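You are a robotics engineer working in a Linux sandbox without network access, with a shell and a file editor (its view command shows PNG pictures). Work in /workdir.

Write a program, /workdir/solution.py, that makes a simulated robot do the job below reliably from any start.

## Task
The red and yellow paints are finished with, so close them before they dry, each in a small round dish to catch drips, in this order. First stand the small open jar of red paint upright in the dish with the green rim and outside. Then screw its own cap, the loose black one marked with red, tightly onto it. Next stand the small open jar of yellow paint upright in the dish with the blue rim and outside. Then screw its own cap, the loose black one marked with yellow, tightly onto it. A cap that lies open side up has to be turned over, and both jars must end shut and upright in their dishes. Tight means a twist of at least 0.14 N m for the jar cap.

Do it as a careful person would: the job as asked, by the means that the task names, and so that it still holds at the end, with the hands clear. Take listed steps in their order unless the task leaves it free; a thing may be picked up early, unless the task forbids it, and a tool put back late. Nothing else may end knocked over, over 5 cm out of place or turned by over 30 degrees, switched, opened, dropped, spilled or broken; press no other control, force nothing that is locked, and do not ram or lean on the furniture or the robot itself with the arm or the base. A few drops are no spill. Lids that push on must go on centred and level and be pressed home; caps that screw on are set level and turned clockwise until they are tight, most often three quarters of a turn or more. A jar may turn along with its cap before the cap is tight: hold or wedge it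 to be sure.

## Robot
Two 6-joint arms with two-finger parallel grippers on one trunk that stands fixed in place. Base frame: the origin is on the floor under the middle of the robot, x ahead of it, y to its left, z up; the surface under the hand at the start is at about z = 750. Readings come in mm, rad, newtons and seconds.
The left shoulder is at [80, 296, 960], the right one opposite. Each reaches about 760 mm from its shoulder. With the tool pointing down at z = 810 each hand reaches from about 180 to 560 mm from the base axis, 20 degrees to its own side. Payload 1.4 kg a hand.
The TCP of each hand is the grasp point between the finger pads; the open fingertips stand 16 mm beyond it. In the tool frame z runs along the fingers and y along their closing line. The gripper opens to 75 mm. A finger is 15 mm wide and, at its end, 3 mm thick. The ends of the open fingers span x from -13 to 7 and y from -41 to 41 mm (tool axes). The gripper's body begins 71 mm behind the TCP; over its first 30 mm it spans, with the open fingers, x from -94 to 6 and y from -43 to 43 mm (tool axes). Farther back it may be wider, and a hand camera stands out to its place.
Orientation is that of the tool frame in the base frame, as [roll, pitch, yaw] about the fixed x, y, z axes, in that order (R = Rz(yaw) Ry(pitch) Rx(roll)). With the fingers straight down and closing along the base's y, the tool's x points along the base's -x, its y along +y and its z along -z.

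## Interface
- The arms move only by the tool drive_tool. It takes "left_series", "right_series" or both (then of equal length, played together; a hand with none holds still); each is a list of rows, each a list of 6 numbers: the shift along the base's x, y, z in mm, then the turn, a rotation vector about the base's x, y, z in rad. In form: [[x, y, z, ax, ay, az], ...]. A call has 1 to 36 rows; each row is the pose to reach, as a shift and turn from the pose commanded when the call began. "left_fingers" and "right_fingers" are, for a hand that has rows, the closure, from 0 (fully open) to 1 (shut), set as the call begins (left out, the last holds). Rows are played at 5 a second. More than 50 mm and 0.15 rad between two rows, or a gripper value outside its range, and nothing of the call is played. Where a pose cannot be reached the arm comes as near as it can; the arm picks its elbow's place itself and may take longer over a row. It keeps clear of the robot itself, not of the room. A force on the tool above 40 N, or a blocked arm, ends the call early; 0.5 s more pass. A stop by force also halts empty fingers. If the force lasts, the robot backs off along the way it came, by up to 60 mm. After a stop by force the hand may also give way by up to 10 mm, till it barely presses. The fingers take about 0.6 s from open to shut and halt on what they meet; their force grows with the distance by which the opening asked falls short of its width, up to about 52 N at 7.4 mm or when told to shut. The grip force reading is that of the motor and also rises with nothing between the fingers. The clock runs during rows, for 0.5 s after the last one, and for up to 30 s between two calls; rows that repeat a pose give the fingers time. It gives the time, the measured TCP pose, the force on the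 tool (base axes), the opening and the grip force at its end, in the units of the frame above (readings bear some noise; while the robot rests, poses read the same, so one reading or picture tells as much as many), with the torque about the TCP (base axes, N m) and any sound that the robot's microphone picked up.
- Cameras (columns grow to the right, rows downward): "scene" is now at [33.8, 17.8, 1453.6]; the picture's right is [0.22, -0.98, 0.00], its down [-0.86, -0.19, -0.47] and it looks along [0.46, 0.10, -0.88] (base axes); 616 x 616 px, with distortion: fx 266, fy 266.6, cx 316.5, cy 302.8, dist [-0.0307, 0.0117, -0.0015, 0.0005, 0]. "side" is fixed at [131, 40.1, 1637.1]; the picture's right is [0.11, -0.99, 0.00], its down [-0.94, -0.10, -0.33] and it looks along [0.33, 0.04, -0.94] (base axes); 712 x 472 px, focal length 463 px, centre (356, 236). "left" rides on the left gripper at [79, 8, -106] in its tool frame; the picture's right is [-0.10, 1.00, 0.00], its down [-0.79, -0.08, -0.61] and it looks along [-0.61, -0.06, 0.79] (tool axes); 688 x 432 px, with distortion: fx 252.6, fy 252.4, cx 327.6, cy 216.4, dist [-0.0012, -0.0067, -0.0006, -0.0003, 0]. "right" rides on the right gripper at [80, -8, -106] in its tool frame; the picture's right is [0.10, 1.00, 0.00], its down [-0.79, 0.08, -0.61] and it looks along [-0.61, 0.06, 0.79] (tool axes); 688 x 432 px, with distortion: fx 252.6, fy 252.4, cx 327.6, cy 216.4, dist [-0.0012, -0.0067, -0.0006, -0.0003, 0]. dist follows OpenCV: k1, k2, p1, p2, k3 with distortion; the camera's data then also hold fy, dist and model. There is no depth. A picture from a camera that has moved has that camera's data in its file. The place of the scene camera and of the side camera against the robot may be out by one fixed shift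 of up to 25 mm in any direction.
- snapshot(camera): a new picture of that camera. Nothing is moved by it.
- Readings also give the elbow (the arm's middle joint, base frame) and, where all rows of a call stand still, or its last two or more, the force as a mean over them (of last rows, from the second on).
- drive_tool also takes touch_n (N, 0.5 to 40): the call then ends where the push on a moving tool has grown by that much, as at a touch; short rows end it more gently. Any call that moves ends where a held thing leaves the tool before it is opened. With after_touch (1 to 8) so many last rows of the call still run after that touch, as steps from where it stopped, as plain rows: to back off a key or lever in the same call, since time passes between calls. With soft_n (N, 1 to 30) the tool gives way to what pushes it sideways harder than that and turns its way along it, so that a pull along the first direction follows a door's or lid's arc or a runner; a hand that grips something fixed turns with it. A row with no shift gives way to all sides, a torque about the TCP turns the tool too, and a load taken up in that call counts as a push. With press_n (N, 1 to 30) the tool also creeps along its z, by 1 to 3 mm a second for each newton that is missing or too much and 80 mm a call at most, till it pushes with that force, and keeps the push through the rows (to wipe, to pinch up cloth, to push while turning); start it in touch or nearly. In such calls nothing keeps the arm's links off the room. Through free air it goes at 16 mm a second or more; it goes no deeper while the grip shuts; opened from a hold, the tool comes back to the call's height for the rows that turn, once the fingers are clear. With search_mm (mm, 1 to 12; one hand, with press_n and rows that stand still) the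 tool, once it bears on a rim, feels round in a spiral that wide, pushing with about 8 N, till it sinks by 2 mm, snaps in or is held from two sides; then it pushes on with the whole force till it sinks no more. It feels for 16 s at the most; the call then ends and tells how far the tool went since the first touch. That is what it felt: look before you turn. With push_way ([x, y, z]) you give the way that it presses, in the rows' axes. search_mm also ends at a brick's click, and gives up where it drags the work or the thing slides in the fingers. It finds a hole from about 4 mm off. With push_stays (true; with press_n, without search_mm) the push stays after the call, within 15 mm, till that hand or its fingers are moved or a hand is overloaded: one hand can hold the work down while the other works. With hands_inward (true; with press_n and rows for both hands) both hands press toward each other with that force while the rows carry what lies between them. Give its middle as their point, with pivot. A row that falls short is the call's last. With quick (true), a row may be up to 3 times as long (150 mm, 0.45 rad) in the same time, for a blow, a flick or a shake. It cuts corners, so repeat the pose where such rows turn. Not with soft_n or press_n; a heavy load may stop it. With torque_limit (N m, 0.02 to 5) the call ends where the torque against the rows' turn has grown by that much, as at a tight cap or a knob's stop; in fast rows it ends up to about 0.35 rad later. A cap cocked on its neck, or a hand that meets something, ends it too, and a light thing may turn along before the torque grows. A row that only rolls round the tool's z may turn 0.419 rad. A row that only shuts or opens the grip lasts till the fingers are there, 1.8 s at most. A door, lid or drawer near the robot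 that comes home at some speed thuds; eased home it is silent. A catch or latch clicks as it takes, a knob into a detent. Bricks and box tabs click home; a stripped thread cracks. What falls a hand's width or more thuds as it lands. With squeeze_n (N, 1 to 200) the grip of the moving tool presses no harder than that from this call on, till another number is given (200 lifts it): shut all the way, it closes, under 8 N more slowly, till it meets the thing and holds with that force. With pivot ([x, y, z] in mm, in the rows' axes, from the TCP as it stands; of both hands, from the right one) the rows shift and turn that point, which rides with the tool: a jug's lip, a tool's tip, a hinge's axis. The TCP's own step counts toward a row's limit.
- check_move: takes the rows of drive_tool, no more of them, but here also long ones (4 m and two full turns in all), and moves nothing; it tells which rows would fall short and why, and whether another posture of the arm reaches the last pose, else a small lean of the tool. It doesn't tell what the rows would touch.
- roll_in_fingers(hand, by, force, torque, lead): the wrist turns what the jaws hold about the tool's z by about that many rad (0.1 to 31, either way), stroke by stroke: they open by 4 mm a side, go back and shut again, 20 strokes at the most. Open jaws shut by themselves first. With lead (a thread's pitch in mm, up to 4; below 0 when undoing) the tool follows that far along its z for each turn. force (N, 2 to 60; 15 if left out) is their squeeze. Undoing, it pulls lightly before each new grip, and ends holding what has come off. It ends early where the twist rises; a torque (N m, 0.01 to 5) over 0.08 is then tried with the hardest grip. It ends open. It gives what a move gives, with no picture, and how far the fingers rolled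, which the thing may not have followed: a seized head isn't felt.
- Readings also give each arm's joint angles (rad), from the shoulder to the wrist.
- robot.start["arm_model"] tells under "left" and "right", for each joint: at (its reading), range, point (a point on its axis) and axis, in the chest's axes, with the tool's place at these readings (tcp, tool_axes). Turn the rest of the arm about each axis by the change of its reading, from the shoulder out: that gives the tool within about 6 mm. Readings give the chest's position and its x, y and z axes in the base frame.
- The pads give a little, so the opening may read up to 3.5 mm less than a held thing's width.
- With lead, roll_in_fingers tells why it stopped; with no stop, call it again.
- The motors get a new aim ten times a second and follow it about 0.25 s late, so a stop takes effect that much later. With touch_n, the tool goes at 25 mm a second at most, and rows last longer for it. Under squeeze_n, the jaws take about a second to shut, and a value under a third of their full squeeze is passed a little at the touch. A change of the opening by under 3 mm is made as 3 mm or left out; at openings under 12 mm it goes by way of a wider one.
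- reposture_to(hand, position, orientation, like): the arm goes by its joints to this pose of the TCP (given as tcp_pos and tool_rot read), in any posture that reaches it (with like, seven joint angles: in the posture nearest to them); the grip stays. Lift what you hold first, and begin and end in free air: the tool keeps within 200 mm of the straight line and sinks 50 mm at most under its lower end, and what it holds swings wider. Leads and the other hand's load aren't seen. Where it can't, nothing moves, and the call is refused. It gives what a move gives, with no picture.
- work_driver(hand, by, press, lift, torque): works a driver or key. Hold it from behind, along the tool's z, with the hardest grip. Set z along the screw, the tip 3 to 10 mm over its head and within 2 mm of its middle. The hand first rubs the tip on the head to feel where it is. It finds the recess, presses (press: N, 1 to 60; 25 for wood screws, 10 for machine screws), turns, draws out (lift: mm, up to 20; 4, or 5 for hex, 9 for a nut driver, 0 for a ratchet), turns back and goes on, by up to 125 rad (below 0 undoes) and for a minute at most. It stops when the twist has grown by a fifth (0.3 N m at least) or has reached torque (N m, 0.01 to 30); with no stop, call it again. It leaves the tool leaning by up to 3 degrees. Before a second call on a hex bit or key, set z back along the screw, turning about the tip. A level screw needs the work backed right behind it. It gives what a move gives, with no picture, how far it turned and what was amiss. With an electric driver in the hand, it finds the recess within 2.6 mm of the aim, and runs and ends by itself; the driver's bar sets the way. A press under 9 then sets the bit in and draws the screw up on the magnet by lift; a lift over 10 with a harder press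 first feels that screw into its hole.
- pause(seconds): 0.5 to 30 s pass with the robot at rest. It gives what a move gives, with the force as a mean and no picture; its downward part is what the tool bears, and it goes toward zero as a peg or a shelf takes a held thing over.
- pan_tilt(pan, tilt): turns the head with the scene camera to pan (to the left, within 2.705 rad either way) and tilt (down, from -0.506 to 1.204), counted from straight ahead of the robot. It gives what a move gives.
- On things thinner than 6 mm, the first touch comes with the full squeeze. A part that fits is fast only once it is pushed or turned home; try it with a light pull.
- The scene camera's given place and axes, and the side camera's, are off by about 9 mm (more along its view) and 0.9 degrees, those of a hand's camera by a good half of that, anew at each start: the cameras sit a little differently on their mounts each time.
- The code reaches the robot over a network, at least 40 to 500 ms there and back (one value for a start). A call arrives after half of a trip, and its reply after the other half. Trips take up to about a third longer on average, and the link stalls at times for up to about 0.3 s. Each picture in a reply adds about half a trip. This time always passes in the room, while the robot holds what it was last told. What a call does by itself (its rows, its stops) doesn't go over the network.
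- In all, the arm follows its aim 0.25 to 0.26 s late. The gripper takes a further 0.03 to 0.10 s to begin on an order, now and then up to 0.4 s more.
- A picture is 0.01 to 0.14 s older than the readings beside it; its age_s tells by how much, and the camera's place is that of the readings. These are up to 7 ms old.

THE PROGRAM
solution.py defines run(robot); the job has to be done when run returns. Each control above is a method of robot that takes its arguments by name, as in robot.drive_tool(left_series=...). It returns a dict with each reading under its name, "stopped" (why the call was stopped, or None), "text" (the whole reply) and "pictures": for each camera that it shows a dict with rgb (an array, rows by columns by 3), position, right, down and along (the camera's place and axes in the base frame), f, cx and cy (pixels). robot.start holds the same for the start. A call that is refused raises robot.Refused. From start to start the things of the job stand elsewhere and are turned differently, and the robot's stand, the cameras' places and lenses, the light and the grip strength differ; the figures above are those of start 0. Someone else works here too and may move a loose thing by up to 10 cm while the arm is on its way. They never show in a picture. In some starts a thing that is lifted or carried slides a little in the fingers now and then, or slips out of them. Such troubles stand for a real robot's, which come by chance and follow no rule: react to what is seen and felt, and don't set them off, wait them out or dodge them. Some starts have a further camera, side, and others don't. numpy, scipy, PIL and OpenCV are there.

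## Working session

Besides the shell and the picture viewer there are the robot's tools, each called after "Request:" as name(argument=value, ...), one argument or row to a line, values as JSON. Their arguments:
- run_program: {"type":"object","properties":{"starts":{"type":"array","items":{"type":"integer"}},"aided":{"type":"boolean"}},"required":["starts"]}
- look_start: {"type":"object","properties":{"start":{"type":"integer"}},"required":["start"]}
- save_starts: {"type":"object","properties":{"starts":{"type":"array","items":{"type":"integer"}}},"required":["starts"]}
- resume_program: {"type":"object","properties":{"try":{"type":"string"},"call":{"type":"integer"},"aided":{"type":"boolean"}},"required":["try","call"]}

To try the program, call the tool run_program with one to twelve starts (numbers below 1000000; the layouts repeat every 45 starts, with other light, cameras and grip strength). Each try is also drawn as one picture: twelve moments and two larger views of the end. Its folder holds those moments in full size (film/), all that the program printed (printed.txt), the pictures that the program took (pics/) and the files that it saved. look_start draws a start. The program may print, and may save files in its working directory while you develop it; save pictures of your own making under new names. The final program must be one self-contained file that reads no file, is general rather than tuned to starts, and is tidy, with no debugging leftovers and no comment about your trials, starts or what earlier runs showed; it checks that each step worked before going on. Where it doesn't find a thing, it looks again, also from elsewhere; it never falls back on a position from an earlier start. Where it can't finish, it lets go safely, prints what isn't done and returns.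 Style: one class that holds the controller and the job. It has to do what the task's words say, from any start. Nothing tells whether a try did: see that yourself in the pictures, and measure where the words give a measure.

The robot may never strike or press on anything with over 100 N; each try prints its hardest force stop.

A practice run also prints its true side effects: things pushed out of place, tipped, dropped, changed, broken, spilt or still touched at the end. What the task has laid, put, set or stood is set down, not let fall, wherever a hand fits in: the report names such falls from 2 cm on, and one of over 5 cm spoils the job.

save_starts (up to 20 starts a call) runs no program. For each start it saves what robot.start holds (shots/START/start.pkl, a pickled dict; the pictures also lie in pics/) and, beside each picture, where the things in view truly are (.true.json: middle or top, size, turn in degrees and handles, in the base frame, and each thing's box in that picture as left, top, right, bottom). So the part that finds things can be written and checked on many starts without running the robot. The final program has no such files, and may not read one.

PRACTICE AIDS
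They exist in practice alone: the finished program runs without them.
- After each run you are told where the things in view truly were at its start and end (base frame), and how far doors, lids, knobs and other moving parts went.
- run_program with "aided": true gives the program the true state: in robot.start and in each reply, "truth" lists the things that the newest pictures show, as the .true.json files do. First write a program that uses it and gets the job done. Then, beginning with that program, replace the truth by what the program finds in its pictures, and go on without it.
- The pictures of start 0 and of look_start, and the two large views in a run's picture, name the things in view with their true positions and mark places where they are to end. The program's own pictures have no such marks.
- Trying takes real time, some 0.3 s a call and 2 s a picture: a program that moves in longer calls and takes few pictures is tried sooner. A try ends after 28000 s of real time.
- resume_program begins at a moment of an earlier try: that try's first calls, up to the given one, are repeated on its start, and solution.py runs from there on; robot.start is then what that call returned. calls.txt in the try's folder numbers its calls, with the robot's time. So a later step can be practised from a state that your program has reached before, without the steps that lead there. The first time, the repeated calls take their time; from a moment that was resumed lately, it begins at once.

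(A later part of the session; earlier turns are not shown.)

View /workdir/v/b.png

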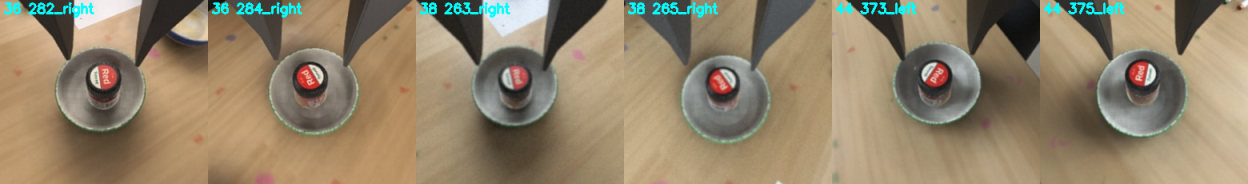

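View /workdir/v/c.png

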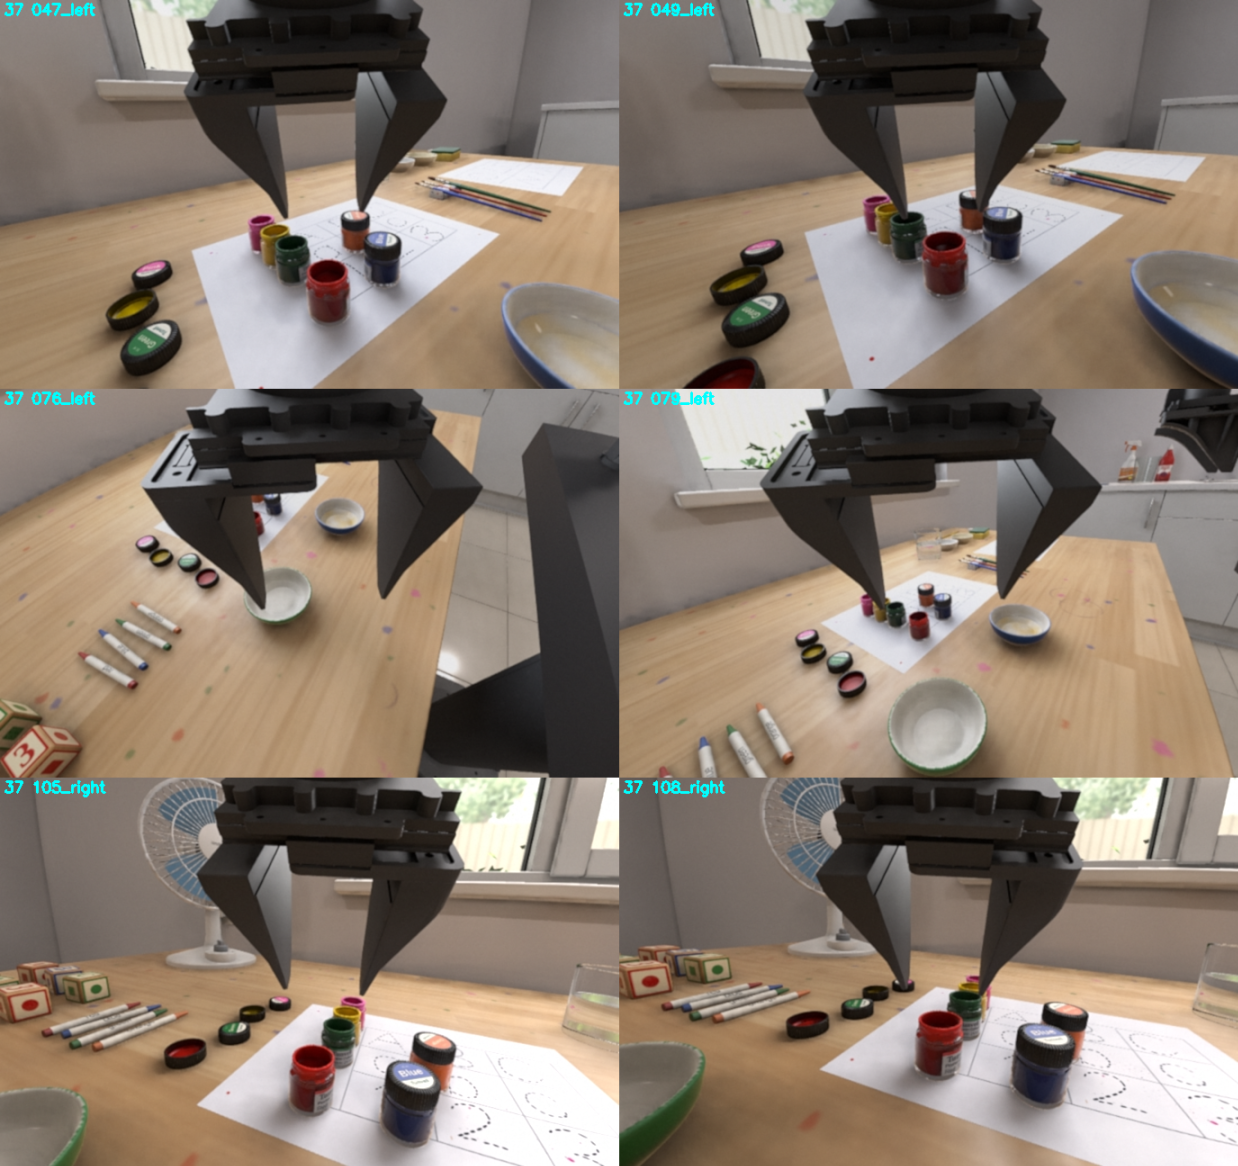

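```bash
cd /workdir && cat tot.py; echo ----; grep -n -E "^class |^def |^import |^from " solution.py; echo ----; grep -n -i -E "truth|debug|trial|open\(|pickle|imwrite|\.save|TODO|earlier run|start [0-9]" solution.py; echo ----; grep -n "print(" solution.py; echo ----; cat src/e_screw.py
```

```text
import glob,re,sys
for f in sorted(glob.glob(f'runs/{int(sys.argv[1]):03d}*/dev.txt')):
    seq=None;out=[]
    for l in list(open(f))+['CP 0 call 0 end']:
        if re.search(r'CP \d+ call \d+',l):
            if seq and len(seq)>4: out.append(sum(((a-b)%360+60)%360-60 for a,b in zip(seq,seq[1:])))
            seq=[] if 'screw' in l else None
        m=re.search(r' (before|after) .*REL (-?\d+)',l)
        if m and seq is not None: seq.append(int(m[2]))
    print(f[9:-8],out,end='; ')
----
7:from contextlib import suppress
8:from types import SimpleNamespace
10:import cv2
11:import numpy as np
12:from scipy import ndimage
13:from scipy.optimize import least_squares
14:from scipy.spatial.transform import Rotation
58:class Setback(Exception):
64:def turn(vector):
68:def turn_between(to, start):
72:def unit(v):
76:def wrap(angle):
80:def ramp(x, zero, one):
84:def tool_turn(heading, lean=0.0):
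89:def grip_pose(foot, heading, lean, tip_height):
95:def ring(radius, height, first=0, last=345, count=24):
101:def square(middle, half):
106:def finger_points(width):
116:def hand_points(width, camera):
126:def clearance(points, posts):
134:def make_view(camera, picture):
147:def project(view, points):
161:def sample(image, pixels):
167:def table_grid(step, xs=(150, 850), ys=(-480, 480)):
172:def log_colour(rgb):
178:def colour_maps(view):
209:def find_spots(view):
244:def finger_mark(grey, guess):
273:def facing(view, feet, points):
279:def probe(view, name, feet, points):
287:def seen_mean(values):
292:def likeness(view, kind, colour, feet):
312:def joint_likeness(views, kind, colour, feet):
317:def circle_edges(view, centre, axis, arcs):
325:def fit_edges(view, centre, points, tangents, ways, reach, darker=None):
349:def sharpen(view, kind, foot):
364:def shows_label(view, foot):
374:def bareness(views, feet):
380:class PaintCloser:
1445:def run(robot):
----
----
1434:                    print(f"Setback: {setback}.")
1437:                    print(f"The {paint} paint stands tightly shut in the {colour} dish.")
1441:                print(f"Not done: the {paint} paint is not known to be tightly shut in the {colour} dish.")
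----

    # ------------------------------------------------------------ screwing a cap on

    def plan_screwing(self, jar, dish):
        """The hand and lean for screwing on a jar's cap, and the headings of a stroke and for hooking the cap on."""
        foot, posts = self.things[jar] + CAP_HOME * UP, self.posts(jar, dish, ("cap", jar[1]))
        tilt, plans = np.radians(HOOK[0][0]), []

        def suits(hand, heading, lean, rise, width):
            p, R = grip_pose(foot + rise * UP, heading, lean, TIP_HEIGHT["cap"])
            return self.room(hand, p, R, width, posts) > 3 and self.spare(hand, p, R) > 0.15

        for lean in np.radians((0, 10, 20, 30)):
            if any(plan.first - plan.last > 2 for plan in plans):
                break
            for hand in SIDE:
                first, hooks = None, []
                for heading in self.heading_to(hand, foot) + np.radians(np.arange(80, -81, -10)):
                    if not suits(hand, heading, lean, 0, AJAR):
                        first, hooks = None, []
                        continue
                    first = heading if first is None else first
                    if suits(hand, heading, lean, 64, 30) and suits(hand, heading, lean + tilt, 9, 30):
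                        hooks = hooks + [heading]
                    if hooks and first - heading > 0.8:
                        reach = np.linalg.norm(foot - self.arms[hand].points[0])
                        plans.append(SimpleNamespace(hand=hand, lean=lean, first=first, last=heading, hooks=hooks,
                                                     merit=first - heading - 3.5 * lean - 0.001 * reach))
        if not plans:
            raise Setback(f"no hand can turn a cap on the {jar[1]} jar")
        return max(plans, key=lambda plan: plan.merit)

    def sight_cap(self, view):
        """Bring the held cap's place in the fingers up to date by its label; returns how far it has shifted."""
        own, load = self.tool_view(view), self.arms[view.camera].load
        top = load.foot + CAP_H * load.axis
        ways = [[0, 1, 0], np.cross([0, 1, 0], load.axis)]
        seen = fit_edges(own, top, *circle_edges(own, top, load.axis, [(LABEL_R, 0, 0, 354)]), ways, 4, -1)[0]
        load.foot = seen - CAP_H * load.axis
        return np.linalg.norm(seen - top)

    def hook_pose(self, plan, heading, neck, tilt, outside, under):
        """The tool's pose for one stage of hooking the held cap onto a neck whose top is at this place."""
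        R, ahead = tool_turn(heading, plan.lean + np.radians(tilt)), turn(heading * UP)[:, 0]
        foot = neck - (NECK_R + outside) * ahead - under * UP + R @ tool_turn(heading, plan.lean).T @ ahead * NECK_R
        return foot - R @ self.arms[plan.hand].load.foot, R

    def hook_on(self, jar, dish, plan, aside):
        """Hook the held cap's rim over the jar's neck, aiming so far aside, and level it; True if it sank on."""
        hand, off_middle = plan.hand, (self.things[jar] - self.things[dish])[:2]
        heading = min(plan.hooks, key=lambda h: max(np.linalg.norm(off_middle + 8 * turn(h * UP)[:2, 0]), 9) - 0.2 * h)
        self.bring(hand, self.things[jar] + (JAR_H + 55) * UP, tool_turn(heading, plan.lean), speed=18, within=1.5)
        view = self.look(hand)
        if self.sight_cap(view) > 1.0:
            raise Setback(f"the {jar[1]} cap has slid in the fingers")
        neck = self.refind(view, jar) + JAR_H * UP + aside * turn(heading * UP)[:, 1]
        self.move(hand, *self.hook_pose(plan, heading, neck, *HOOK[0]), speed=12, within=1.2)
        self.note("above", neck)
        stages = [stage for a, b in zip(HOOK, HOOK[1:]) for stage in np.linspace(a, b, 5)[1:]]
        poses = [self.hook_pose(plan, heading, neck, *stage) for stage in stages]
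        self.follow(hand, self.path(hand, poses), free=False)
        self.check_hold(hand)
        self.note("down", neck)
        self.things[jar][:2] = self.load_foot(hand)[:2]
        return 3.5 < neck[2] - self.load_foot(hand)[2] < 9

    def put_on(self, cap, jar, dish, plan):
        """Take the cap and set it level on the jar's neck."""
        hand = plan.hand
        heading = self.plan_grip(cap, [hand], [np.degrees(plan.lean)])[1]
        self.hover(cap, hand, heading, plan.lean)
        self.pick(cap, hand, heading, plan.lean)
        self.sight_cap(self.take(hand))
        self.raise_load(hand)
        for aside in (0, 0, 1.5, -1.5, 0, 2.5, -2.5):
            if self.hook_on(jar, dish, plan, aside):
                return
            self.bring(hand, self.load_foot(hand) + 15 * UP, speed=6)
        raise Setback(f"the {cap[1]} cap does not go onto its jar")

    def orbit(self, plan, start, end):
        """The joints' path for turning the hand about the cap's upright axis."""
        foot, held = self.load_foot(plan.hand), self.arms[plan.hand].load.foot
        turns = [tool_turn(start + share * (end - start), plan.lean) for share in self.eased(12 * abs(end - start))]
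        return self.path(plan.hand, [(foot - R @ held, R) for R in turns])

    def heading(self, hand):
        across = self.pose(hand)[1][:, 1]
        return np.arctan2(-across[0], across[1])

    def regrip(self, plan, heading, rim_height):
        """Open the fingers, turn back round the cap, whose rim is at this height, and grip it anew."""
        hand, arm = plan.hand, self.arms[plan.hand]
        self.follow(hand, [arm.joints] * 2, free=False)
        self.grip(hand, AJAR)
        self.follow(hand, self.orbit(plan, heading + wrap(self.heading(hand) - heading), heading))
        p, R = self.pose(hand)
        arm.load.foot = (np.r_[self.load_foot(hand)[:2], rim_height] - p) @ R
        self.sight_cap(self.take(hand))
        foot = self.load_foot(hand)
        self.move(hand, *grip_pose(foot, heading, plan.lean, TIP_HEIGHT["cap"] + 1), speed=10, within=1.0)
        self.seize(hand, arm.load.name, foot, UP, plan.lean)

    def give(self, hand):
        """By how many mm the command has to lie under the tool for each newton of a push downwards."""
        lever = self.true_chain(hand, self.arms[hand].joints)[2][2]
        return (lever ** 2 / STIFFNESS).sum() / 1000

    def stroke(self, plan, start, end, dish, hard=False):
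        """Draw the jar by its cap to the middle of its dish, press on the cap and turn it clockwise.

        Returns the push; none if the cap slid in the fingers, which might then have turned the jar itself.
        """
        hand, arm = plan.hand, self.arms[plan.hand]
        self.sight_cap(self.take(hand))
        self.note("before")
        to_middle, (p, R) = (self.things[dish] - self.load_foot(hand)) * [1, 1, 0], self.pose(hand)
        if np.linalg.norm(to_middle) > 4:
            self.follow(hand, self.line(hand, p + np.clip(to_middle, -10, 10), R, 4), free=False)
        path, still = self.orbit(plan, start, end), [arm.joints] * 2
        push = min(0.85 * HARD_PUSH if hard else LIGHT_PUSH, MOST_LAG / self.give(hand))
        self.follow(hand, still, push=push, free=False)
        self.note("press %.1f %.2f" % (push, self.give(hand)))
        if hard:
            self.follow(hand, 4 * still + path, push=push, free=False, press_n=HARD_PUSH)
        else:
            self.follow(hand, path, push=push, free=False)
        felt = self.reading[hand + "_contact_force"][2]
        self.note("turned %s" % hard)
        self.aim_afresh(hand)
        slid = self.sight_cap(self.take(hand)) > 1.5
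        self.note("after")
        return 0.0 if slid else felt

    def run_down(self, jar, dish, plan):
        """Turn the held cap by well over its thread's length."""
        turned, start = 0.0, plan.first + wrap(self.heading(plan.hand) - plan.first)
        for _ in range(20):
            if start < plan.last + 0.6:
                start = plan.first
                self.regrip(plan, start, self.things[jar][2] + max(CAP_HOME, CAP_LOOSE - 0.45 * turned))
            if self.stroke(plan, start, plan.last, dish) > 0.6 * LIGHT_PUSH:
                turned += start - plan.last
            if turned > 7.0:
                return
            start = plan.last
        raise Setback(f"the {jar[1]} cap does not let itself be turned")

    def tighten(self, jar, dish, plan):
        """Turn on under a push so hard that the jar only turns along at more than the twist that is asked."""
        heading, firm = (plan.first + plan.last) / 2, 0
        for _ in range(7):
            self.regrip(plan, heading + 0.39, self.things[jar][2] + CAP_HOME)
            firm += FOOTHOLD * self.stroke(plan, heading + 0.39, heading - 0.39, dish, hard=True) > TIGHT
            if firm == 3:
                return
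        raise Setback(f"the {jar[1]} cap does not get tight")

    def check_shut(self, cap, jar, dish, plan):
        """See from two sides that the jar stands in its dish with the cap all the way down."""
        feet, slopes = [], []
        for heading in (plan.last, plan.first):
            p, R = grip_pose(self.things[cap] + 45 * UP, heading, plan.lean, TIP_HEIGHT["cap"])
            self.travel(plan.hand, p, R)
            view = self.look(plan.hand)
            feet.append(self.refind(view, cap))
            way = feet[-1] + CAP_H / 2 * UP - view.p
            slopes.append(way / way[2])
        spread = slopes[0] - slopes[1]
        raised = (feet[1] - feet[0]) @ spread / (spread @ spread)
        self.note("raised %.2f %.2f" % (raised, np.linalg.norm(spread)))
        self.things[jar] = self.things[cap] - CAP_HOME * UP
        doubt = 1.6 / min(np.linalg.norm(spread), 1)
        if raised < -3.5 - doubt or not self.stands_in(jar, dish):
            raise Setback(f"the {jar[1]} jar does not stand in its dish")
        if raised > doubt:
            raise Setback(f"the {cap[1]} cap is not all the way down")

    def screw(self, cap, jar, dish, plan):
        """Turn the cap, which the hand holds on the jar, till it is tight."""
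        try:
            self.run_down(jar, dish, plan)
            self.tighten(jar, dish, plan)
        finally:
            self.things[jar][:2] = self.load_foot(plan.hand)[:2]
            self.things[cap] = self.things[jar] + CAP_HOME * UP
            self.let_go(plan.hand)
        self.check_shut(cap, jar, dish, plan)
```

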